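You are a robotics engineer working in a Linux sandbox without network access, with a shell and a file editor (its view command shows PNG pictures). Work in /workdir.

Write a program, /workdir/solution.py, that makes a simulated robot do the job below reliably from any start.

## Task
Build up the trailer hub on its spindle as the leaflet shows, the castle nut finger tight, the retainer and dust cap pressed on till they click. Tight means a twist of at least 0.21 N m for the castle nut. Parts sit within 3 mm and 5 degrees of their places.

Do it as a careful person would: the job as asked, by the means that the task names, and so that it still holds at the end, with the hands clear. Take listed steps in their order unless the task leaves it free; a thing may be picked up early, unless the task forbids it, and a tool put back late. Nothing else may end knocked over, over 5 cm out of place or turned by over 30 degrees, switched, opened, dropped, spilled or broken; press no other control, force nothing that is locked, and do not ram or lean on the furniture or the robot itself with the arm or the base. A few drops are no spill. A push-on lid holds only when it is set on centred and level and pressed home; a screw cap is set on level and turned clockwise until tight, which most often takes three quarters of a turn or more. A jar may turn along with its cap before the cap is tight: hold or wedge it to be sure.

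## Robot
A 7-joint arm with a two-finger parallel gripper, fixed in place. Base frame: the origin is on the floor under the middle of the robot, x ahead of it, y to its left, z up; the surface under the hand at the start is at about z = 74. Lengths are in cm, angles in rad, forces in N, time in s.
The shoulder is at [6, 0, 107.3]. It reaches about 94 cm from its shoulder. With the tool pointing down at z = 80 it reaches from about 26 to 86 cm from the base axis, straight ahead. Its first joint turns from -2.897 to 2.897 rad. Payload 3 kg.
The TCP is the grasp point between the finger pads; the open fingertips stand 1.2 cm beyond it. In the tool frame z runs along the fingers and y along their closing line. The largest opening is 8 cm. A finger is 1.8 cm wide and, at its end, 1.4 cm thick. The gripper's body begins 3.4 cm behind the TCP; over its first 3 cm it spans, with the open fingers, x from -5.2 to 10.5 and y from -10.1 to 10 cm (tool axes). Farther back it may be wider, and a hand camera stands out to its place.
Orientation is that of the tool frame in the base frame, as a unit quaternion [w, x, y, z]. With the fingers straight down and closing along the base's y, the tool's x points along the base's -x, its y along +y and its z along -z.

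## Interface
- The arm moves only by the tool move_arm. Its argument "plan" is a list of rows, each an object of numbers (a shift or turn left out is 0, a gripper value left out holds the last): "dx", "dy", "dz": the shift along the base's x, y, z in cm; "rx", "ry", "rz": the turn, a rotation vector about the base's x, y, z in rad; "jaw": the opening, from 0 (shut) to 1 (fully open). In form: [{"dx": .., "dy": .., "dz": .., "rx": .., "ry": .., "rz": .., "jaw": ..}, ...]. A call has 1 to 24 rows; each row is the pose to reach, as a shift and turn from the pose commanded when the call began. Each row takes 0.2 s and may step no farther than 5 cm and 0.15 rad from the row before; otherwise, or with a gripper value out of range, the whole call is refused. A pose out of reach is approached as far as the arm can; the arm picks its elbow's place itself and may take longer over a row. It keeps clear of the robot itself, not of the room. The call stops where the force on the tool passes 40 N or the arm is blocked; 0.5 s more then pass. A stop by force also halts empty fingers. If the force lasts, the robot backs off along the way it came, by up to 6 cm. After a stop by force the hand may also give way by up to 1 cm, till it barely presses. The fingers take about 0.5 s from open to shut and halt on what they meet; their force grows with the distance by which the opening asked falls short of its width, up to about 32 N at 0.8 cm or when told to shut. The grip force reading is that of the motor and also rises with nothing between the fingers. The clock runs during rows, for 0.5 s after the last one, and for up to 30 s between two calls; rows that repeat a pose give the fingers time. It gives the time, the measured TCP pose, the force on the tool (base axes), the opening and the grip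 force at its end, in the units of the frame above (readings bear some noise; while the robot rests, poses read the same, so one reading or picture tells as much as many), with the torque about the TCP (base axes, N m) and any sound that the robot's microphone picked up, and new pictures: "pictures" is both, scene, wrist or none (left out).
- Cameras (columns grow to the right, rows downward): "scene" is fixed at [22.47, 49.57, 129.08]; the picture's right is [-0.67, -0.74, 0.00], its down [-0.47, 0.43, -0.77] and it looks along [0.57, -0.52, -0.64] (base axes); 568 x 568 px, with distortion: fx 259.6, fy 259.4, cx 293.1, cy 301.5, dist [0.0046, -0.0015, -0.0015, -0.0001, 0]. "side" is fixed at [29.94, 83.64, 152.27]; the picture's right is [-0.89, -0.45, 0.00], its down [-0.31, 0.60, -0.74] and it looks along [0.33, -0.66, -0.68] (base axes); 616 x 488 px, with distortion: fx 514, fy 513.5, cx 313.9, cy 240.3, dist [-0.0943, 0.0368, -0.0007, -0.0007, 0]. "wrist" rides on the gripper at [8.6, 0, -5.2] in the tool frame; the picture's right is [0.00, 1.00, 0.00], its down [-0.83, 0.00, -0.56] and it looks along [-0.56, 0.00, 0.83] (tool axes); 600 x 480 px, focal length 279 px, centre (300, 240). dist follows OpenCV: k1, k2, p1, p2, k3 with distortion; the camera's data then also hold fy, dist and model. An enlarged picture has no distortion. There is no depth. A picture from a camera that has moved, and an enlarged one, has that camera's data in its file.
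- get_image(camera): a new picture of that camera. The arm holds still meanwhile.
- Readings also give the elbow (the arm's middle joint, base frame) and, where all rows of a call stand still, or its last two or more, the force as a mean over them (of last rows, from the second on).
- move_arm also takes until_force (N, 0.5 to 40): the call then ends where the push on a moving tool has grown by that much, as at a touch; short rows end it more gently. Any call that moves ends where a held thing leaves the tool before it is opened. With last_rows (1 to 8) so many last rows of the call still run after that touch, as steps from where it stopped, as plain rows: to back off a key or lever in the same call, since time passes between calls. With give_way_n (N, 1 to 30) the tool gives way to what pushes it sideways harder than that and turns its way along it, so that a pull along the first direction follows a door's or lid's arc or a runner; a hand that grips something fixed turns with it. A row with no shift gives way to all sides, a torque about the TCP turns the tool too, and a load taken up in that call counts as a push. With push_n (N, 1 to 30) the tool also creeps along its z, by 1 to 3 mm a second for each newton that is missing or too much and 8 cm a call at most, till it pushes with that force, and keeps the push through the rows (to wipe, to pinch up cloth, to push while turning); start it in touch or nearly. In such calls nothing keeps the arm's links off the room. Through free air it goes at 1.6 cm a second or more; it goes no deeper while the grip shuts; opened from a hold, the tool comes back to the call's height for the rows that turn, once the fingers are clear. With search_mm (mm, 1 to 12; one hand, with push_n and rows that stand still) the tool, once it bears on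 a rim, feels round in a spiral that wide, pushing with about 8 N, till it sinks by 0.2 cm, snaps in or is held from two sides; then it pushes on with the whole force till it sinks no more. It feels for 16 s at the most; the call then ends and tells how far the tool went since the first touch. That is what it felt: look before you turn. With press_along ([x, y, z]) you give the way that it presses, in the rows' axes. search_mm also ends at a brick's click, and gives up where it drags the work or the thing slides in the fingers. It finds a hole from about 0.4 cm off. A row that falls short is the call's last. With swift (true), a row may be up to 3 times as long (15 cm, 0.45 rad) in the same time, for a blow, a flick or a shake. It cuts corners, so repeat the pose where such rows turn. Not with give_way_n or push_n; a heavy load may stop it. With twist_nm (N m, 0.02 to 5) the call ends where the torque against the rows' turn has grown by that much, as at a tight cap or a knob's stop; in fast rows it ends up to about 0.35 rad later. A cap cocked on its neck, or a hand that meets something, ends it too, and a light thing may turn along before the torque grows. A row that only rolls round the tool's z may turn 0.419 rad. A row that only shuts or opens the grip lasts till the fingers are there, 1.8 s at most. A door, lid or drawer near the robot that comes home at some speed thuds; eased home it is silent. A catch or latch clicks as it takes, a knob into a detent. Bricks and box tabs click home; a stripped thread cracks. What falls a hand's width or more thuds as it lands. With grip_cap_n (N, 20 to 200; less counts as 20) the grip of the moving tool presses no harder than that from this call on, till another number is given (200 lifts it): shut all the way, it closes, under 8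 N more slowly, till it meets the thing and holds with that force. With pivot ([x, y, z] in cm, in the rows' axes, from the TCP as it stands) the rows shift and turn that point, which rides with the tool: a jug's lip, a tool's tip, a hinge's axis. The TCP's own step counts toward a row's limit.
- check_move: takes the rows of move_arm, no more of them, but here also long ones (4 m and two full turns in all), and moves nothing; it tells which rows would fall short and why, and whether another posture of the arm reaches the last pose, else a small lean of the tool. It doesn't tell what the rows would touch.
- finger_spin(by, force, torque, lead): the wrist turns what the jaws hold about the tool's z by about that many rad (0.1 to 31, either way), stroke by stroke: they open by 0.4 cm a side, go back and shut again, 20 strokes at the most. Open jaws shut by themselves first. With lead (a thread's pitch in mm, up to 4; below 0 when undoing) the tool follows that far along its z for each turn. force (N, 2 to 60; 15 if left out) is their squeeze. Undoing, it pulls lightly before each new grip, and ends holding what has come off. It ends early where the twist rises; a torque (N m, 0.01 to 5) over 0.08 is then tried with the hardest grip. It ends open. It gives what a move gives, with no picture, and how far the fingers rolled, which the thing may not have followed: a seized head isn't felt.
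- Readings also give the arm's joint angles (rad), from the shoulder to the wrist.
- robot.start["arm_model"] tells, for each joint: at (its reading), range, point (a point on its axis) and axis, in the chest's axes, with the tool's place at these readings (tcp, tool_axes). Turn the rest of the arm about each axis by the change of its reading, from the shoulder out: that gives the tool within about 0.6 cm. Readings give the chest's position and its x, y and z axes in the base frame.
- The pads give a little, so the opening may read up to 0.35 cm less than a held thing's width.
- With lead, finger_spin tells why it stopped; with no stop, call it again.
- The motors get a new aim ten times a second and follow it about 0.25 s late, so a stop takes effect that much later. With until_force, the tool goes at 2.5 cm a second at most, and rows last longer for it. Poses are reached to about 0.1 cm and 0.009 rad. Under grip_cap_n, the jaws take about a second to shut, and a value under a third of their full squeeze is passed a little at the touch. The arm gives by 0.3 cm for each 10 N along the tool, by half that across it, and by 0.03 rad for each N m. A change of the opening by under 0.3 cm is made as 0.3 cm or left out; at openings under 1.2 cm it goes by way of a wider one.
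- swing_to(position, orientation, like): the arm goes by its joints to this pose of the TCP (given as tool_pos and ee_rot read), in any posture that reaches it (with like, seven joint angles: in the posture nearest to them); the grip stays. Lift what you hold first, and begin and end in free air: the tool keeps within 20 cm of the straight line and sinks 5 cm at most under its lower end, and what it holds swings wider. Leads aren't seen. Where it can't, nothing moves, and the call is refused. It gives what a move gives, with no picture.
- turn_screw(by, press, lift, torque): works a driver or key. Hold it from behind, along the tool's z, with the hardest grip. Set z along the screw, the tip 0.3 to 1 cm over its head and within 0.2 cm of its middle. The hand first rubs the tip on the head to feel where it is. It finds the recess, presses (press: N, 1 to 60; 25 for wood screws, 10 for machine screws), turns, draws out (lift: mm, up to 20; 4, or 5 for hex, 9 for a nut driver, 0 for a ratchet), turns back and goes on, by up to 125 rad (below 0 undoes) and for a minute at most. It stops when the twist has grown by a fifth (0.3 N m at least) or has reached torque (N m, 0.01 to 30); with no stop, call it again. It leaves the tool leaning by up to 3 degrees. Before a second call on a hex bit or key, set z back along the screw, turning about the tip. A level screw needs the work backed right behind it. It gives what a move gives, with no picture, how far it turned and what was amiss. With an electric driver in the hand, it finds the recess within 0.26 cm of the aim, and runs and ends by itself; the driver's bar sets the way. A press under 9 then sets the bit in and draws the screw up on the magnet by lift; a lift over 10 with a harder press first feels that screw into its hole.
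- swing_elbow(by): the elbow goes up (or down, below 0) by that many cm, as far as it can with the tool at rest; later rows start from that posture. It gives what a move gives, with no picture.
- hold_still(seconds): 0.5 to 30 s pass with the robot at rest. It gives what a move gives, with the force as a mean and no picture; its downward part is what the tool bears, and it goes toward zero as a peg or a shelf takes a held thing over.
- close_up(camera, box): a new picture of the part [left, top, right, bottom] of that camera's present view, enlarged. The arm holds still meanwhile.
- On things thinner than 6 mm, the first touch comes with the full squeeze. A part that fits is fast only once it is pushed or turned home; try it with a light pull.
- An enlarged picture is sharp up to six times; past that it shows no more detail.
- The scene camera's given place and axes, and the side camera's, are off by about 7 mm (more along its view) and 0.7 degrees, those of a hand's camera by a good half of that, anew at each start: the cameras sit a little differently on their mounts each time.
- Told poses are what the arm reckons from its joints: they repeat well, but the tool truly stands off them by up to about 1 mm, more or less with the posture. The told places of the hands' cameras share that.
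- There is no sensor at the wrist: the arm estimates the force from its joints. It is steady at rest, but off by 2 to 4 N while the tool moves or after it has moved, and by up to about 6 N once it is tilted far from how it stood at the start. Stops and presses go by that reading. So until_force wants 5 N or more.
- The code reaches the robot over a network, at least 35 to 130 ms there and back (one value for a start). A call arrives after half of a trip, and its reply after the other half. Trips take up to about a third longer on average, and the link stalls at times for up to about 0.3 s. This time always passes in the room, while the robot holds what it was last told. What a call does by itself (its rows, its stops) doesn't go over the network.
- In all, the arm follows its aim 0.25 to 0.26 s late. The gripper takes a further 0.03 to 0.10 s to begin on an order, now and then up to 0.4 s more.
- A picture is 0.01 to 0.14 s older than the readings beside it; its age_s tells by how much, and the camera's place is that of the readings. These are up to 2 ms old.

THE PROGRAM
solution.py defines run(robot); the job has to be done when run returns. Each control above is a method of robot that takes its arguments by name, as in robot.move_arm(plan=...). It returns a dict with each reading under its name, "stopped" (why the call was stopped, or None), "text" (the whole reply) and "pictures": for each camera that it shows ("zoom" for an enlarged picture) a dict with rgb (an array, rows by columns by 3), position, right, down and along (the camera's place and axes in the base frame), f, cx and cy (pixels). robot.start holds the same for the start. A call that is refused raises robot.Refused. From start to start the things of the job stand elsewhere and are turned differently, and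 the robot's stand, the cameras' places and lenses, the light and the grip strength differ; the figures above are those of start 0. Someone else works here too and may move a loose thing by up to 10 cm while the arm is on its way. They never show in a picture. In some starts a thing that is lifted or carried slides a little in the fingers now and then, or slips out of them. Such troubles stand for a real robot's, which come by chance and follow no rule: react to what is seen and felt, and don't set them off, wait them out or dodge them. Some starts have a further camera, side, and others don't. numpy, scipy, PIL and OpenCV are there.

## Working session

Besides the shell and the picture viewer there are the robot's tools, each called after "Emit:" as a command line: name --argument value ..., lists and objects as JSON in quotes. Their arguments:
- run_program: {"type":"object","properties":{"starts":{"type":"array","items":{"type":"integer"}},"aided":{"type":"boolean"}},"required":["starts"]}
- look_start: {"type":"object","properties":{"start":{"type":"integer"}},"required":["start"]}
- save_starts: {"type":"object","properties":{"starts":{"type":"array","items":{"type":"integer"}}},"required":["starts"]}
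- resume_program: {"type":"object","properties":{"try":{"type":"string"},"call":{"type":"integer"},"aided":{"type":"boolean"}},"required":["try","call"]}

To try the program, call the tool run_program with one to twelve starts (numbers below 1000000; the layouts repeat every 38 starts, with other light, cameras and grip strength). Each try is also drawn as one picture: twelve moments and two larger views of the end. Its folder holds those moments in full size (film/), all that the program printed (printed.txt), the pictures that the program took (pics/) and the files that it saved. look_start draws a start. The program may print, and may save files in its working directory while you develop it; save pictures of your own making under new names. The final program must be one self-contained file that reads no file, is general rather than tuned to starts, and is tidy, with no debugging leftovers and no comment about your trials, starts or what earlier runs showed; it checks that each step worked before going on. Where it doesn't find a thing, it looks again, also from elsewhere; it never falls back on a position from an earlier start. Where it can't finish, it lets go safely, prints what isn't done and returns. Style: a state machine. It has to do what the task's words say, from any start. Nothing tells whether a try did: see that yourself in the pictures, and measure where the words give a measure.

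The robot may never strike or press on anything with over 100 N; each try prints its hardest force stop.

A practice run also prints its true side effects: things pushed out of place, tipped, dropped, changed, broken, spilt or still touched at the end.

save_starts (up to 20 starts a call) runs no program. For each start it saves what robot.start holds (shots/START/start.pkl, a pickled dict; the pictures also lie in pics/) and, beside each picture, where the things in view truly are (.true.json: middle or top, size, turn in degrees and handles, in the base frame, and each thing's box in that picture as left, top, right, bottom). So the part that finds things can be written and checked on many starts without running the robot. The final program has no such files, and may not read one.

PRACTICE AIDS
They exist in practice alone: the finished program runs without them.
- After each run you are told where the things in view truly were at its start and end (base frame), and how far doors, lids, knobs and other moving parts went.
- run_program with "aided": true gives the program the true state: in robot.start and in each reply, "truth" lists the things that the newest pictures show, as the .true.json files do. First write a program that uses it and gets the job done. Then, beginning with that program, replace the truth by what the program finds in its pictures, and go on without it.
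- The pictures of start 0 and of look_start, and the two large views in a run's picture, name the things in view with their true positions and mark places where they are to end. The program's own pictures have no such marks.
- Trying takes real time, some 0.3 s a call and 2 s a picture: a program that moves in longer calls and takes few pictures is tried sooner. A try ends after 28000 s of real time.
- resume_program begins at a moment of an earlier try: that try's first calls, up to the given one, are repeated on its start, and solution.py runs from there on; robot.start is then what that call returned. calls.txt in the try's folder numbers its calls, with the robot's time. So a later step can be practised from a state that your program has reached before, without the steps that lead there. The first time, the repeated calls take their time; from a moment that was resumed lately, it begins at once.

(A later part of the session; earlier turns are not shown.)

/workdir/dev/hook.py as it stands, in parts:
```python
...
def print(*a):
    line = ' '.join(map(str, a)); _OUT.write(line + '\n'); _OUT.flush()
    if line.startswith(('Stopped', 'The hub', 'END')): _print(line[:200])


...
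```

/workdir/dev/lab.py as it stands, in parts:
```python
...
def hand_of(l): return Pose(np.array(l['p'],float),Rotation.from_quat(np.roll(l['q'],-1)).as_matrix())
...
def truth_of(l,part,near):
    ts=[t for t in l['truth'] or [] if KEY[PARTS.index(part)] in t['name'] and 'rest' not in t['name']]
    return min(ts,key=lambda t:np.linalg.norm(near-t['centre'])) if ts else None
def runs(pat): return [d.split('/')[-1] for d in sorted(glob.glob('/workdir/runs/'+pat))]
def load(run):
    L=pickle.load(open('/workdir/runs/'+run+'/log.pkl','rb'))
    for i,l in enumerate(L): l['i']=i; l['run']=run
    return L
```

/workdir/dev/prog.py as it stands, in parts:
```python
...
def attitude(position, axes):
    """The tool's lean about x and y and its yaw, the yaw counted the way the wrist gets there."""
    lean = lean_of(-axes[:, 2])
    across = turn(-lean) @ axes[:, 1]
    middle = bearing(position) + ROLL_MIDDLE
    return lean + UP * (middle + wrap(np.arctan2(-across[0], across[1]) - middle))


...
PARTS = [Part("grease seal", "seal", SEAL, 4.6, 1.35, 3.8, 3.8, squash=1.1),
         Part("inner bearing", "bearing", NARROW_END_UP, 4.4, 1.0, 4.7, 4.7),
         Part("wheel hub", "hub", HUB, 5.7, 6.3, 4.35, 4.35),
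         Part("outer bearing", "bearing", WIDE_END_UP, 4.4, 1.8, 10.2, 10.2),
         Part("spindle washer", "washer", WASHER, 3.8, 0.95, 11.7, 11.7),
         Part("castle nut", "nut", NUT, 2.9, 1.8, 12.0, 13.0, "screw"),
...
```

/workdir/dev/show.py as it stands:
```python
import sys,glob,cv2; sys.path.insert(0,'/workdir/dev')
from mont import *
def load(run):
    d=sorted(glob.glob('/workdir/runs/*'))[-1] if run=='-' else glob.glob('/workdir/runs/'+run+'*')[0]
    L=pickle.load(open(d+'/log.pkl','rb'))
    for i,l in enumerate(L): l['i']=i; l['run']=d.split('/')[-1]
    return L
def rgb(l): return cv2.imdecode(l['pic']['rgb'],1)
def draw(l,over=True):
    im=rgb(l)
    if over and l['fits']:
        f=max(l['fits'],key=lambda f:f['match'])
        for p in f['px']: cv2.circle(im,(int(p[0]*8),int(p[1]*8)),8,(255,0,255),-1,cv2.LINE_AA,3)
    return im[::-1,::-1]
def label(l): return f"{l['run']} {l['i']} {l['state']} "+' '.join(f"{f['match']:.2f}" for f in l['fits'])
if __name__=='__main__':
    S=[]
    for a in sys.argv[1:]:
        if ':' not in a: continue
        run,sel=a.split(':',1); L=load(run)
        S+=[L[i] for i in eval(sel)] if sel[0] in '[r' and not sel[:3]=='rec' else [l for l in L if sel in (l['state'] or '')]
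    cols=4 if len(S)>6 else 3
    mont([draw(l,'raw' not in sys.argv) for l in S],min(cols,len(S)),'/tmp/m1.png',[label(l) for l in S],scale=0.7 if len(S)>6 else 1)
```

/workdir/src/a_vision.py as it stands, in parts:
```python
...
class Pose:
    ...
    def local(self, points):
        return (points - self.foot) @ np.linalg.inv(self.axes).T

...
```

View /tmp/m1.png

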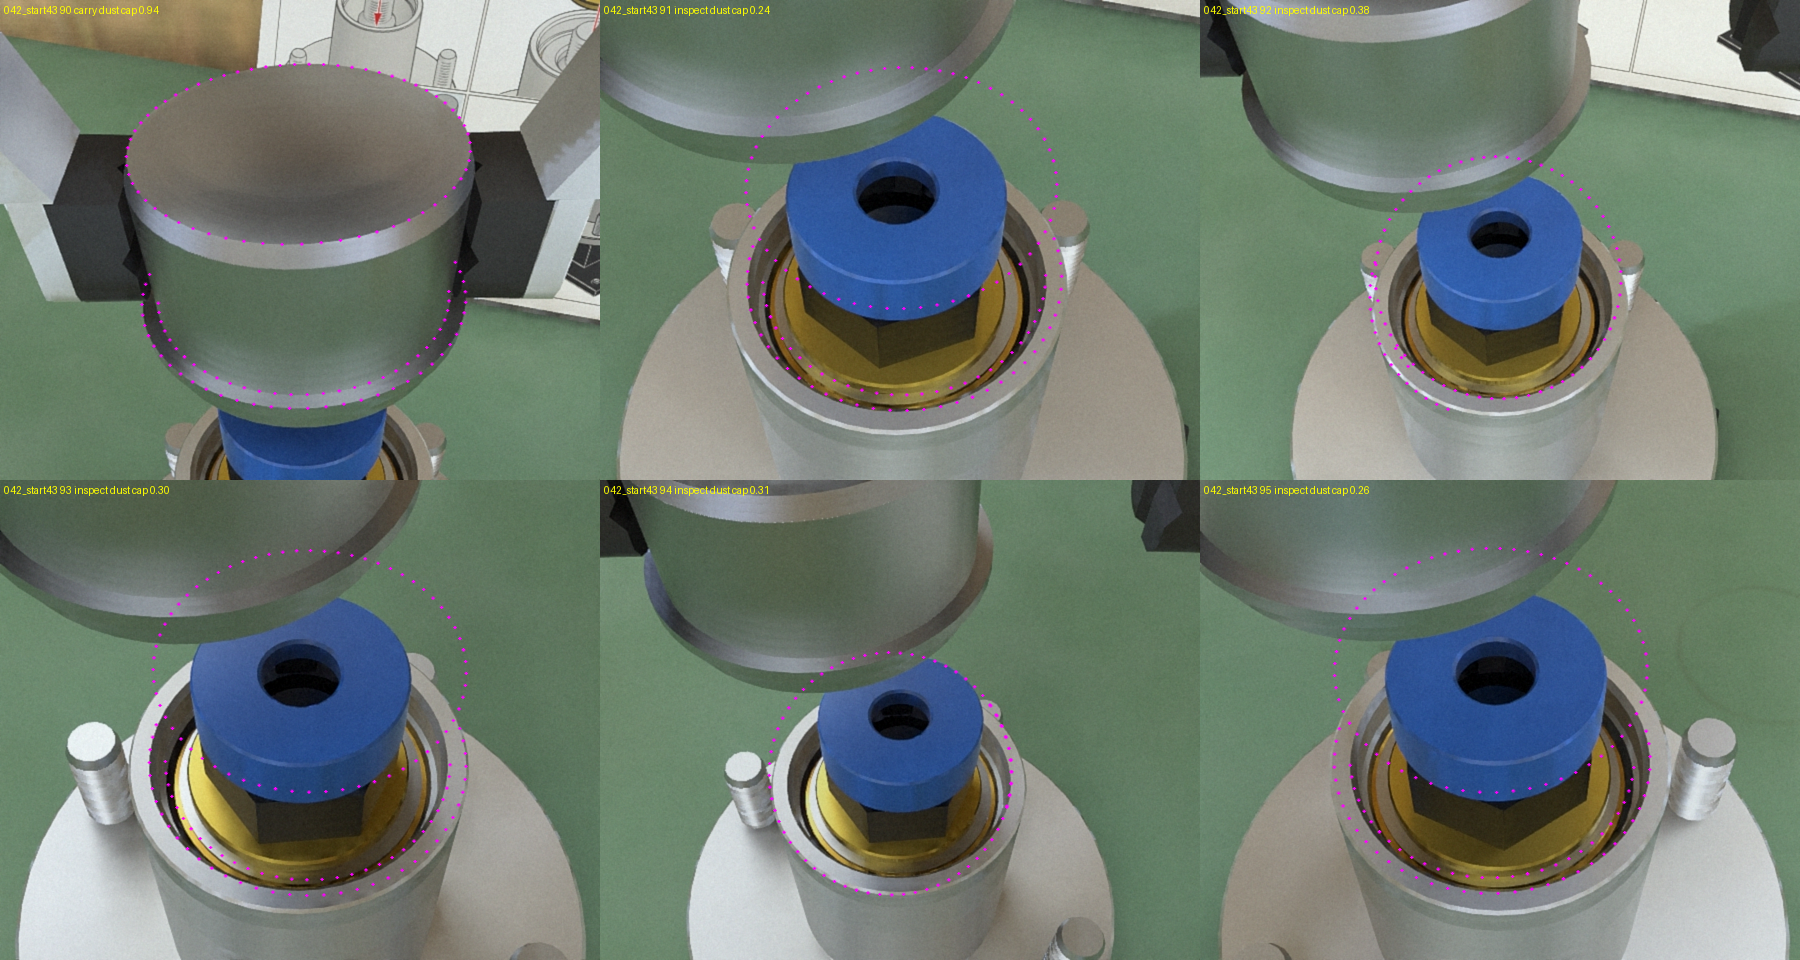

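```bash
cd /workdir && cat > dev/t.py <<'E'
from lab import *
L=load('042_start43'); last=None
for l in L[88:]:
    t=truth_of(l,PARTS[7],np.zeros(3))
    if not t: continue
    h=hand_of(l); loc=h.local(np.array(t['centre'])); near=np.linalg.norm(loc)<4
    key=(near,l['state'],l['opening'] and round(l['opening'],0))
    if key!=last and l['i']<175: print(l['i'],l['n'],l['state'],'op',l['opening'],'loc',loc if near else '',t['centre'],t['tilt'],t['yaw'],'toolyaw',round(np.degrees(attitude(h.foot,h.axes)[2])))
    last=key
print()
for r in runs('04[12]*')+runs('0[12][09]_*'):
    for l in load(r):
        if (l['state'] or '').startswith('carry dust'):
            t=truth_of(l,PARTS[7],np.zeros(3)); h=hand_of(l)
            if t: print(r[:3]+r[9:],l.get('opening'),(t['yaw']-round(np.degrees(attitude(h.foot,h.axes)[2])))%180,t['tilt'],end=' | ')
E
python dev/t.py; grep -h "carry dust\|carry wheel" runs/0[124][0129]_*/dev.txt | sed 's/.*carry \(\w*\).* op \([0-9.]*\).*/\1 \2/' | sort | uniq -c | tr '\n' ';'; grep -n "4[0-9][0-9] move_arm\|^\[4[0-3][0-9]\]" runs/042_start43/dev.txt | cut -c1-170 | head -20
```

```text
88 342 approach dust cap op 6.7 loc  [48.6, 19.0, 75.6] 0 -47.0 toolyaw 23
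89 344 grip dust cap op 6.7 loc [-0.12  0.11  2.25] [48.6, 19.0, 75.6] 0 -47.0 toolyaw 24
90 351 carry dust cap op 4.67 loc [-0.11  0.03  0.68] [63.1, 20.0, 91.8] 2 -52.0 toolyaw 19
91 361 inspect dust cap op 7.05 loc [-0.1   1.21  0.63] [62.6, 21.1, 93.5] 1 -52.0 toolyaw 19
97 370 survey dust cap op 7.05 loc [-0.11  1.19  0.66] [39.1, 21.1, 109.4] 1 -71.0 toolyaw 0
111 388 approach dust cap op 6.76 loc  [49.7, -1.6, 76.8] 120 -128.0 toolyaw 76
112 391 survey dust cap op 6.76 loc  [69.4, 27.8, 76.5] 97 124.0 toolyaw 0
117 400 approach dust cap op 6.76 loc  [69.4, 27.8, 76.5] 97 124.0 toolyaw 211
118 402 grip dust cap op 6.76 loc [ 0.61 -0.08  1.32] [69.4, 27.8, 76.5] 97 124.0 toolyaw 211
126 436 survey dust cap op 7.02 loc  [38.1, 45.1, 76.5] 97 132.0 toolyaw 0
139 453 approach dust cap op 6.73 loc  [38.1, 45.1, 76.5] 97 132.0 toolyaw 75
140 456 survey dust cap op 6.73 loc  [38.1, 45.1, 76.5] 97 132.0 toolyaw 0
153 473 approach dust cap op 6.73 loc  [38.1, 45.1, 76.5] 97 132.0 toolyaw 75
154 476 survey dust cap op 6.73 loc  [38.1, 45.1, 76.5] 97 132.0 toolyaw 0
167 493 approach dust cap op 6.73 loc  [38.1, 45.1, 76.5] 97 132.0 toolyaw 61
168 496 survey dust cap op 6.73 loc  [38.1, 45.1, 76.5] 97 132.0 toolyaw 0

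04110 4.62 40.0 1 | 04114 4.62 164.0 0 | 04115 4.62 20.0 0 | 04119 4.58 148.0 0 | 0418 4.58 96.0 0 | 0423 4.66 176.0 0 | 04238 4.61 168.0 0 | 04239 4.62 140.0 0 | 04242 4.65 171.0 1 | 04243 4.67 109.0 2 | 04244 4.61 11.0 1 | 04245 4.67 66.0 0 |       1 dust 4.56;      3 dust 4.58;      1 dust 4.6;      2 dust 4.61;      8 dust 4.62;      1 dust 4.63;      3 dust 4.64;      3 dust 4.65;      2 dust 4.66;      3 dust 4.67;      1 dust 4.68;      1 dust 4.7;      1 wheel 5.59;      1 wheel 5.61;      3 wheel 5.62;      2 wheel 5.66;      1 wheel 5.67;      1 wheel 5.68;     13 wheel 5.7;      8 wheel 5.71;276:[400] t=785.5 grip dust cap p [69.22 27.64 83.64] op 6.76
278:[406] t=800.1 set_down dust cap p [69.45 27.81 78.45] op 5.08 held [ 1.4  0.  -0.8] [-0.86 -0.    0.51]
279:      409 move_arm {} p [64.61, 37.72, 92.08] F [2.7, -1.2, 0.0] op 0.0 {'row 5: the held thing left the tool', 'heard': 'thud'}
281:[409] t=807.9 recover dust cap p [64.61 37.72 92.08] op 0.0 held [ 1.4  0.  -0.8] [-0.86 -0.    0.51]
282:[411] t=809.9 survey dust cap p [64.65 37.71 93.09] op 6.99
288:[417] t=813.1 choose dust cap p [ 38.92  19.94 109.99] op 6.99
289:[417] t=813.1 approach dust cap p [ 38.92  19.94 109.99] op 6.99
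293:[421] t=824.8 grip dust cap p [48.89 53.77 82.62] op 6.7
295:[427] t=838.6 set_down dust cap p [48.8  53.82 77.56] op 4.64 held [-0.81  0.   -1.45] [ 0.48 -0.    0.88]
296:      431 move_arm {'until_force': 6.0} p [38.41, 44.77, 76.55] F [-0.8, -0.5, 1.7] op 4.64 {"row 14: touch; the commanded pose now lies on the row's line, as far
297:[433] t=851.4 survey dust cap p [39.89 46.77 78.15] op 7.02Traceback (most recent call last):
  File "/workdir/dev/t.py", line 13, in <module>
    if (l['state'] or '').startswith('carry dust'):
        ~^^^^^^^^^
KeyError: 'state'
```

```bash
cd /workdir && ls && wc -l src/*.py && ls dev && ls runs | tail -30
```

```text
dev
pics
runs
shots
solution.py
src
src_v1
start0
  462 src/a_vision.py
  156 src/b_arm.py
  222 src/c_plan.py
  522 src/d_job.py
 1362 total
base.py
build.py
cal0.npy
fit1.py
fit2.py
geo.py
hook.py
lab.py
layouts.pkl
mont.py
o_flip.py
o_lenient.py
o_noise.py
o_t.py
prog.py
show.py
summ.py
t.py
t_bias.py
t_plan.py
t_rings.py
t_sets.py
t_spot.py
t_stat.py
t_stud.py
x_lib.py
025_start1
026_start1
027_start38
028_start38
029_start38
030_start38
031_start38
032_start38
033_start38
034_start38
035_start38
036_start38
037_start38
038_start0
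039_start0
040_start0
041_start10
041_start14
041_start15
041_start19
041_start3
041_start8
042_start3
042_start38
042_start39
042_start40
042_start42
042_start43
042_start44
042_start45
```

```bash
cd /workdir && cat src/a_vision.py
```

```text
"""Builds up the trailer hub on its spindle in the leaflet's order.

The hand camera is calibrated on the spindle. Each part is then found on the bench, gripped,
measured in the fingers, fitted, and measured once more in its place. Lengths are in cm.
"""
from contextlib import suppress
from dataclasses import dataclass, field
from itertools import islice, product

import cv2
import numpy as np
from scipy.ndimage import binary_opening
from scipy.optimize import least_squares
from scipy.spatial.transform import Rotation

BENCH = 74.0
SHOULDER = np.array([6.0, 0.0, 107.3])
ALONG, ACROSS, UP = np.eye(3)
DOWN = np.diag([-1.0, 1.0, -1.0])        # the tool's axes with the fingers straight down
GOOD_MATCH, SURE_MATCH = 0.6, 0.75       # shares of a shape's edges that a picture confirms


def turn(vector):
    return Rotation.from_rotvec(vector).as_matrix()


def unit(vector):
    return vector / np.maximum(np.linalg.norm(vector, axis=-1, keepdims=True), 1e-9)


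def heading(angle):
    return np.array([np.cos(angle), np.sin(angle), 0.0])


def at_height(point, z):
    return np.r_[point[:2], z]


def lean_of(axis):
    """The rotation vector that tips the vertical onto this axis."""
    side = np.cross(UP, axis)
    return unit(side) * np.arctan2(np.linalg.norm(side), axis[2])


def level_distance(a, b):
    return np.linalg.norm((a - b)[..., :2], axis=-1)


def wrap(angle, period=2 * np.pi):
    return (angle + period / 2) % period - period / 2


def ramp(x, low, high):
    return np.clip((x - low) / (high - low), 0, 1)


def span(reach, step):
    count = int(np.ceil(reach / step))
    return np.arange(-count, count + 1) * step


def lattice(*lines):
    """All sums of one vector out of each (direction, reach, step) line."""
    points = np.zeros((1, 3))
    for direction, reach, step in lines:
        points = (points[:, None] + span(reach, step)[:, None] * direction).reshape(-1, 3)
    return points


def level_grid(reach, step):
    return lattice((ALONG, reach, step), (ACROSS, reach, step))


# ---------------------------------------------------------------- shapes

def ring(radius, z, x=0.0, y=0.0, count=64):
    """Points and tangents along a level circle."""
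    a = (np.arange(count) + 0.5) * 2 * np.pi / count
    return (np.c_[x + radius * np.cos(a), y + radius * np.sin(a), np.full(count, z)],
            np.c_[-np.sin(a), np.cos(a), np.zeros(count)])


def line(start, end, count):
    start, end = np.array(start, float), np.array(end, float)
    share = (np.arange(count)[:, None] + 0.5) / count
    return start + share * (end - start), np.tile(unit(end - start), (count, 1))


def outline(corners, z, count):
    return [line([*a, z], [*b, z], count) for a, b in zip(corners, np.roll(corners, -1, 0))]


def lathe(*profile):
    """The inside test of a solid of revolution with this (radius, z) profile."""
    cell = 0.025
    grid = np.zeros((600, 300), np.uint8)
    cv2.fillPoly(grid, [np.round(np.array(profile) / cell).astype(np.int32) + [0, 4]], 1)
    grid = cv2.erode(grid, np.ones((5, 5), np.uint8)) > 0

    def inside(p):
        row = np.clip(p[..., 2] / cell + 4.5, 0, 599).astype(int)
        return grid[row, np.minimum(np.hypot(p[..., 0], p[..., 1]) / cell + 0.5, 299).astype(int)]
    return inside


class Shape:
    """The edges that show from above and from below, and the solid that hides some of them."""

    def __init__(self, edges, profile, inside=None, under_edges=None, period=0.0, tilts=()):
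        self.above, self.below = ([np.vstack(column) for column in zip(*side)] for side in (edges, under_edges or edges))
        self.profile, self.inside = np.array(profile, float), inside or lathe(*profile)
        self.radius, self.height = self.profile.max(0)
        self.period = period            # of its turn about the axis; 0 for a round thing
        self.tilts = tilts              # at which it may come to rest after a fall

    def depth(self, tilt):
        """How far the lowest point lies under the middle."""
        radius, z = self.profile.T
        return (radius * np.sin(tilt) - (z - self.height / 2) * np.cos(tilt)).max()


LEANING = (0.15, 0.33)
OVERTURNED = (np.pi, np.pi - 0.15, np.pi - 0.33)


def round_shape(rings, overturned_rings, profile, tilts):
    """The rings are the (radius, z) of the edges, as it stands upright and as it stands upside down."""
    height = max(z for _, z in profile)
    return Shape([ring(*r) for r in rings], profile, tilts=tilts,
                 under_edges=[ring(radius, height - z) for radius, z in overturned_rings])


def hub_shape():
    edges = [ring(*r) for r in [(2.85, 7.956), (2.786, 8.0), (2.485, 8.0), (2.392, 7.866), (6.189, 2.036)]]
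    edges += [ring(0.492, 4.753, x, y, 16) for x, y in product((-3.588, 3.588), repeat=2)]
    profile = [(2.4, 0), (3.0, 0), (3.0, 1.2), (6.2, 1.2), (6.2, 2.0), (2.85, 2.0), (2.85, 8.0), (2.4, 8.0)]
    return Shape(edges, profile, period=np.pi / 2, tilts=LEANING)


def nut_shape():
    """A hexagon with a bore, and a small block standing over each flat."""
    normals = np.array([heading(k * np.pi / 3)[:2] for k in range(6)])
    corners = np.array([1.648 * heading((k + 0.5) * np.pi / 3)[:2] for k in range(6)])
    edges = outline(corners, 0.0, 14) + outline(corners, 1.292, 8) + [ring(0.966, z, count=32) for z in (0, 1.292)]
    edges += [line([*corner, 0], [*corner, 1.292], 10) for corner in corners]
    for normal in normals:
        side = 0.316 * np.array([-normal[1], normal[0]])
        for middle in (0.985 * normal, 1.263 * normal):
            edges += [line([*(middle - side), 1.766], [*(middle + side), 1.766], 4)]
            edges += [line([*end, 1.35], [*end, 1.72], 2) for end in (middle - side, middle + side)]

    def inside(p):
        out, z = (p[..., :2] @ normals.T).max(-1), p[..., 2]
        square = (p[..., :2] ** 2).sum(-1)
        body = (out < 1.4) & (square > 1.0) & (z > 0.03) & (z < 1.26)
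        return body | (out > 1.0) & (out < 1.245) & (square - out ** 2 < 0.088) & (z > 1.2) & (z < 1.745)
    profile = [(1.43, 0), (1.43, 1.29), (1.26, 1.78)]
    return Shape(edges, profile, inside, period=np.pi / 3, tilts=(*OVERTURNED, np.pi / 2, *LEANING))


def spindle_shape(with_plate):
    shaft = lathe((0, 3.8), (1.6, 3.8), (1.6, 4.5), (1.25, 4.7), (1.25, 11.3), (0.95, 11.7),
                  (0.95, 12.93), (0.78, 13.11), (0, 13.11))
    edges = [ring(0.777, 13.11), ring(0.943, 12.935), ring(1.25, 11.31), ring(1.6, 4.5)]
    edges += [ring(0.5, 0.81, x, y, 20) for x, y in product((-3.6, 3.6), (-5.6, 5.6))]
    if with_plate:
        edges += outline(np.array([(5, 7), (-5, 7), (-5, -7), (5, -7)]), 0.5, 40)

    def inside(p):
        return shaft(p) | (np.abs(p[..., :2]).max(-1) < 2.5) & (p[..., 2] < 3.8)
    return Shape(edges, [(8.6, 0), (0.78, 13.11)], inside, period=np.pi)


SPINDLE, SPINDLE_AND_PLATE = spindle_shape(False), spindle_shape(True)
HUB, NUT = hub_shape(), nut_shape()
SEAL_FACE = [(2.287, 0.836), (2.226, 0.897), (1.724, 0.897), (1.622, 0.795), (2.284, 0.046), (1.644, 0.085)]
SEAL = round_shape(SEAL_FACE, SEAL_FACE, [(1.63, 0), (2.3, 0), (2.3, 0.9), (1.63, 0.9)], (np.pi / 2, *LEANING))
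BEARING_BORE = [(1.418, 1.497), (1.27, 1.345), (1.317, 0.077)]
NARROW_END = [*BEARING_BORE, (1.87, 1.4), (1.73, 1.496), (1.905, 1.23), (2.17, 0.116)]
WIDE_END = [*BEARING_BORE, (2.187, 1.376), (2.093, 1.493), (1.868, 0.092)]
NARROW_END_UP = round_shape(
    NARROW_END, WIDE_END, [(1.28, 0), (2.2, 0), (2.2, 0.2), (1.88, 1.4), (1.76, 1.5), (1.42, 1.5), (1.28, 1.35)],
    (*OVERTURNED, 1.83, *LEANING))
WIDE_END_UP = round_shape(
    WIDE_END, NARROW_END, [(1.28, 0), (1.88, 0), (2.2, 1.3), (2.2, 1.4), (2.09, 1.5), (1.42, 1.5), (1.28, 1.35)],
    (*OVERTURNED, 1.31, *LEANING))
WASHER_FACE = [(1.893, 0.263), (1.843, 0.3), (1.038, 0.3), (0.975, 0.24), (1.877, 0.03), (0.994, 0.03)]
WASHER = round_shape(WASHER_FACE, WASHER_FACE, [(0.98, 0), (1.9, 0), (1.9, 0.3), (0.98, 0.3)], (*LEANING, 0.55))
RETAINER = round_shape(
    [(1.626, 0.995), (1.58, 1.04), (0.637, 1.04), (0.587, 0.99), (0.597, 0.63), (1.625, 0.05)],
    [(1.626, 0.99), (1.46, 0.99), (1.346, 0.869), (1.351, 0.435), (0.588, 0.381), (1.625, 0.05)],
    [(1.35, 0), (1.63, 0), (1.63, 1.04), (0.6, 1.04), (0.6, 0.63), (1.35, 0.63)], (*OVERTURNED, np.pi / 2, *LEANING))
CAP = round_shape(
    [(2.239, 3.14), (2.588, 0.804), (2.33, 0.802)],
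    [(2.041, 3.207), (2.248, 3.206), (2.357, 3.077), (2.359, 2.615), (2.591, 2.606), (2.341, 0.315)],
    [(2.0, 0), (2.2, 0), (2.33, 0.15), (2.33, 0.6), (2.59, 0.6), (2.59, 0.8), (2.33, 0.8), (2.33, 2.88),
     (2.24, 3.14), (0, 3.2), (0, 2.9), (2.0, 2.9)], (*OVERTURNED, 1.69, *LEANING))


@dataclass
class Pose:
    """Where a shape stands: the middle of its foot, its axes, and how well the picture agreed."""
    foot: np.ndarray
    axes: np.ndarray = field(default_factory=lambda: np.eye(3))
    match: float = 0.0

    @property
    def axis(self):
        return self.axes[:, 2]

    @property
    def tilt(self):
        return np.arccos(np.clip(self.axis[2], -1, 1))

    @property
    def yaw(self):
        return np.arctan2(self.axes[1, 0], self.axes[0, 0])

    def place(self, points):
        return self.foot + points @ self.axes.T

    def local(self, points):
        return (points - self.foot) @ np.linalg.inv(self.axes).T

    def middle(self, shape):
        return self.foot + self.axis * shape.height / 2

    def moved(self, shape, move):
        """Shifted by move[:3], and turned by move[3:] about the shape's middle."""
        return pose_about(shape, self.middle(shape) + move[:3], turn(move[3:]) @ self.axes)


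def pose_about(shape, middle, axes):
    return Pose(middle - axes[:, 2] * shape.height / 2, axes)


def poses_at_tilt(shape, middle, tilt):
    """The shape tilted that far in all directions, and turned about its own axis where that shows."""
    level, lying = np.sin(tilt) < 0.01, np.sin(tilt) > 0.9
    directions = np.linspace(0, 2 * np.pi, 1 if level else 36 if lying else 12, endpoint=False)
    spin_step = min(0.12, 0.35 / shape.radius) if level else 0.4
    spins = [0.0] if lying or not shape.period else np.arange(0, shape.period, spin_step)
    return [pose_about(shape, middle, turn(direction * UP) @ turn(tilt * ACROSS) @ turn(spin * UP))
            for direction, spin in product(directions, spins)]


def best_of(poses):
    return max(poses, key=lambda pose: pose.match, default=Pose(np.zeros(3)))


# ---------------------------------------------------------------- pictures

class View:
    """One picture of the hand camera. mount is the camera's shift and turn off its told place."""

    def __init__(self, picture, mount):
        self.rgb, self.f, self.mount = picture["rgb"], picture["f"], mount
        self.centre = np.array([picture["cx"], picture["cy"]]) - 0.5
        u, _, vt = np.linalg.svd(np.array([picture["right"], picture["down"], picture["along"]], float).T)
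        self.told = np.array(picture["position"], float), u @ vt
        self.size = np.array(self.rgb.shape[1::-1])
        self.tone = cv2.GaussianBlur(np.sqrt(self.rgb.astype(np.float32) / 255), (0, 0), 1.1)
        self.known_edge_maps = {}

    def camera(self, mount=None):
        mount = self.mount if mount is None else mount
        origin, axes = self.told
        return origin + axes @ mount[:3], axes @ turn(mount[3:])

    def project(self, points, mount=None):
        origin, axes = self.camera(mount)
        p = (points - origin) @ axes
        return self.centre + self.f * p[..., :2] / np.maximum(p[..., 2:], 1e-3)

    def scale(self, point):
        """Pixels per cm at that point."""
        origin, axes = self.camera()
        return self.f / max((point - origin) @ axes[:, 2], 1.0)

    def holds(self, pixels, border=3):
        return ((pixels > border) & (pixels < self.size - 1 - border)).all(-1)

    def visible(self, shape, pose, hiders=()):
        """Points and tangents of the shape's edges that this camera can see."""
        origin = self.camera()[0]
        points, tangents = shape.above if pose.local(origin)[2] > shape.height / 2 else shape.below
        placed = pose.place(points)
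        steps = np.r_[np.arange(0.1, 3, 0.08), np.arange(3, 15, 0.2)]
        rays = placed[:, None] + steps[:, None] * unit(origin - placed)[:, None]
        seen = self.holds(self.project(placed))
        for inside, where in [(shape.inside, pose), *hiders]:
            seen[seen] = ~inside(where.local(rays[seen])).any(1)
        return points[seen], tangents[seen]

    def normals(self, pose, points, tangents):
        pixels = self.project(pose.place(points))
        along = unit(self.project(pose.place(points + 0.01 * tangents)) - pixels)
        return pixels, along[:, ::-1] * [1, -1]

    def edges(self, pixels, normals, reach):
        """For each pixel the offset along its normal to a nearby edge, and whether there is one."""
        offsets = span(reach + 1, 0.5)
        profile = 0
        for side in (-1.5, 0, 1.5):
            at = pixels[:, None] + side * normals[:, None, ::-1] * [1, -1] + offsets[:, None] * normals[:, None]
            profile = profile + cv2.remap(self.tone, at.astype(np.float32), None, cv2.INTER_LINEAR,
                                          borderMode=cv2.BORDER_REPLICATE) / 3
        slope = np.linalg.norm(profile[:, 2:] - profile[:, :-2], axis=2)
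        before, here, after, offsets = slope[:, :-2], slope[:, 1:-1], slope[:, 2:], offsets[2:-2]
        peaks = (here >= before) & (here >= after) & (here > 0.006)
        score = peaks * np.sqrt(here) * np.exp(-(offsets / reach) ** 2)
        best = np.arange(len(pixels)), score.argmax(1)
        bend = np.minimum(before[best] - 2 * here[best] + after[best], -1e-6)
        return offsets[best[1]] + 0.25 * (before[best] - after[best]) / bend, peaks[best]

    def edge_maps(self, blur):
        """How clearly an edge runs through each pixel, for each of 12 directions of its normal."""
        if blur in self.known_edge_maps:
            return self.known_edge_maps[blur]
        tone = cv2.GaussianBlur(self.tone, (0, 0), blur)
        gx, gy = (cv2.Sobel(tone, cv2.CV_32F, *order, scale=blur / 8) for order in ((1, 0), (0, 1)))
        xx, yy, xy = (gx * gx).sum(2), (gy * gy).sum(2), (gx * gy).sum(2)
        maps = []
        for a in np.arange(12) * np.pi / 12:
            across = np.maximum(xx * np.cos(a) ** 2 + yy * np.sin(a) ** 2 + xy * np.sin(2 * a), 0)
            edge = np.maximum(np.sqrt(across) - 2 * np.sqrt(np.maximum(xx + yy - across, 0)), 0)
            maps.append(edge / (edge + 0.02))
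        return self.known_edge_maps.setdefault(blur, np.array(maps, np.float32))

    def colours(self):
        """How much each pixel looks like each material, judged against the bench's own green."""
        log = np.log(cv2.GaussianBlur(self.rgb.astype(np.float32), (0, 0), 0.7) + 8)
        bench = log[..., 1] - log[..., ::2].max(-1) > 0.06
        log = log - np.median(log[bench] if bench.any() else log[0], axis=0)
        red, blue, light = log[..., 0] - log[..., 1], log[..., 2] - log[..., 1], log[..., 1]
        dark = ramp(-light, 0.45, 0.7) * ramp(-red, -0.35, -0.25)
        green = ramp(-np.hypot(red, blue), -0.13, -0.06)
        return {"green": green * (1 - dark), "dark": dark, "other": 1 - green,
                "red": ramp(red, 0.33, 0.5) * ramp(blue, -0.2, -0.1),
                "blue": ramp(blue - red, 0.3, 0.7),
                "brass": ramp(-blue, 0.3, 0.45) * ramp(red, 0.15, 0.3),
                "wood": ramp(red - blue, 0.2, 0.35) * ramp(red, 0.15, 0.3),
                "steel": ramp(red, 0.07, 0.14) * ramp(-red, -0.45, -0.35) * ramp(blue, -0.05, 0.05) * (1 - dark)}

    def sample(self, image, points):
        """The image's values at a grid of points in the room."""
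        return cv2.remap(image.astype(np.float32), self.project(points).astype(np.float32), None, cv2.INTER_LINEAR)


def shares(pixels):
    """Each point's share in a shape's outline; points that fall together in the picture count as one."""
    crowd = (np.abs(pixels[:, None] - pixels).max(-1) < 3).sum(1)
    return 1 / crowd / max((1 / crowd).sum(), 30)


def search(view, shape, poses, shifts, hiders, blur):
    """Yields these poses, each with all these shifts, beginning with the one whose edges show best."""
    maps, scores = view.edge_maps(blur), np.zeros((len(poses), len(shifts)))
    for pose, row in zip(poses, scores):
        points, tangents = view.visible(shape, pose, hiders)
        if len(points) < 20:
            continue
        every = len(points) * len(shifts) // 600000 + 1
        points, tangents = points[::every], tangents[::every]
        pixels, normals = view.normals(pose, points, tangents)
        bins = np.round(np.arctan2(normals[:, 1], normals[:, 0]) * 12 / np.pi).astype(int) % 12
        shifted = np.clip(view.project(pose.place(points) + shifts[:, None]) + 0.5, 0, view.size - 1).astype(int)
        row[:] = maps[bins, shifted[..., 1], shifted[..., 0]] @ shares(pixels)
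    while scores.max() > 0:
        which, shift = np.unravel_index(scores.argmax(), scores.shape)
        yield Pose(poses[which].foot + shifts[shift], poses[which].axes, scores.max())
        scores[:, np.linalg.norm(shifts - shifts[shift], axis=1) < 0.15] = 0


def refine(view, shape, pose, ways, hiders, reaches):
    """Fits the pose to the edges in the view. ways has a row for each way in which it may move."""
    x = np.zeros(len(ways))

    def pose_at(x):
        return pose.moved(shape, x @ ways)

    def misfit(x):
        return ((view.project(pose_at(x).place(points[found])) - targets[found]) * normals[found]).sum(1)

    for reach in reaches:
        points, tangents = view.visible(shape, pose_at(x), hiders)
        if len(points) < 20:
            return Pose(pose.foot, pose.axes)
        pixels, normals = view.normals(pose_at(x), points, tangents)
        offsets, found = view.edges(pixels, normals, reach)
        targets = pixels + offsets[:, None] * normals
        for _ in range(3):
            error = misfit(x)
            slopes = np.array([misfit(x + 1e-3 * step) - error for step in np.eye(len(x))]).T / 1e-3
            weighted = slopes.T * (0.5 / (1 + (error / (0.35 * reach)) ** 2))
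            x = x - np.linalg.solve(weighted @ slopes + np.eye(len(x)), weighted @ error + x)
    result = pose_at(x)
    found[found] = np.abs(misfit(x)) < max(1.2, 0.028 * view.scale(result.foot))
    result.match = shares(pixels) @ binary_opening(found, np.ones(3))
    return result


def locate(view, shape, poses, shifts, ways, hiders=(), blur=2.0, reaches=(6, 4, 3, 2.5, 2, 2), starts=4):
    """The pose that fits the view best, refined from the most promising starts."""
    fits = []
    for start in islice(search(view, shape, poses, shifts, hiders, blur), starts):
        fits.append(refine(view, shape, start, ways, hiders, reaches))
        if fits[-1].match > SURE_MATCH:
            break
    return best_of(fits)


def freedom(x=0.0, y=0.0, z=0.0, rx=0.0, ry=0.0, rz=0.0, axes=np.eye(3)):
    """Ways for refine: shifts along and turns about the given axes, each of the size to be expected."""
    rows = np.diag([x, y, z, rx, ry, rz]) @ np.kron(np.eye(2), axes.T)
    return rows[np.abs(rows).sum(1) > 0]


# Each look is a list of bands round a thing's axis: material, height, inner and outer radius,
# and the shares of that material between which the band goes from unlike to like the thing.
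LOOKS = {
    "spindle": [("dark", 0.8, 2.0, 5.2, 0.2, 1.0), ("green", 0.8, 8.5, 9.5, 0.1, 1.0)],
    "seal": [("red", 0.7, 1.7, 2.2, 0.1, 0.9), ("red", 0.5, 0, 0.8, 1.0, 0.0), ("green", 0.4, 3.2, 3.8, 0.0, 0.9)],
    "retainer": [("blue", 0.7, 0.7, 1.55, 0.1, 0.95), ("green", 0.5, 2.5, 3.1, 0.0, 0.9)],
    "washer": [("brass", 1.5, 1.1, 1.7, 0.1, 1.0), ("green", 0.5, 5.5, 6.5, 0.1, 0.8)],
    "hub": [("steel", 2.0, 3.0, 5.8, 0.2, 0.9), ("green", 1.5, 7.2, 8.2, 0.2, 0.8)],
    "nut": [("dark", 0.9, 0, 1.5, 0.2, 0.95), ("green", 0.9, 2.8, 3.4, 0.3, 0.95)],
    "cap": [("steel", 3.3, 0, 1.9, 0.4, 1.0), ("green", 2.5, 3.9, 4.6, 0.3, 0.95)],
    "bearing": [("other", 1.5, 1.45, 1.95, 0.4, 1.0), ("other", 1.5, 0, 0.9, 1.3, 0.2),
                ("red", 1.2, 1.4, 2.2, 0.6, 0.1), ("green", 0.7, 3.2, 3.8, 0.3, 0.95)],
}
CELL = 0.25
FINGER_ROW = 335                         # the open fingers cover the wide picture below this row


class BenchMap:
    """A wide picture laid out on a level grid at the bench's height."""

    def __init__(self, view):
        origin, axes = view.camera()
        middle, side = origin + axes[:, 2] * (BENCH - origin[2]) / axes[2, 2], span(55.0, CELL)
        self.grid = np.stack(np.broadcast_arrays(middle[0] + side[:, None], middle[1] + side, BENCH), -1)
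        pixels = view.project(self.grid)
        self.seen = view.holds(pixels) & (pixels[..., 1] < FINGER_ROW)
        self.view, self.colours = view, view.colours()

    def share(self, material, z, inner, outer):
        """For each cell, the share of that material in a band round it."""
        radius = np.hypot(*np.meshgrid(span(outer, CELL), span(outer, CELL)))
        band = ((radius >= inner) & (radius <= outer)).astype(np.float32)
        return cv2.filter2D(self.view.sample(self.colours[material], self.grid + z * UP), -1, band / band.sum())

    def places(self, look, allowed=True, count=3):
        """The places that resemble the look most, as (score, foot)."""
        score = np.prod([ramp(self.share(*band[:4]), *band[4:]) for band in LOOKS[look]], axis=0)
        score = cv2.GaussianBlur(score * (self.seen & allowed), (0, 0), 1.5)
        found = []
        while len(found) < count and score.max() > 0.15:
            foot = self.grid.reshape(-1, 3)[score.argmax()]
            found.append((score.max(), foot))
            score[level_distance(self.grid, foot) < LOOKS[look][-1][3]] = 0
        return found
```

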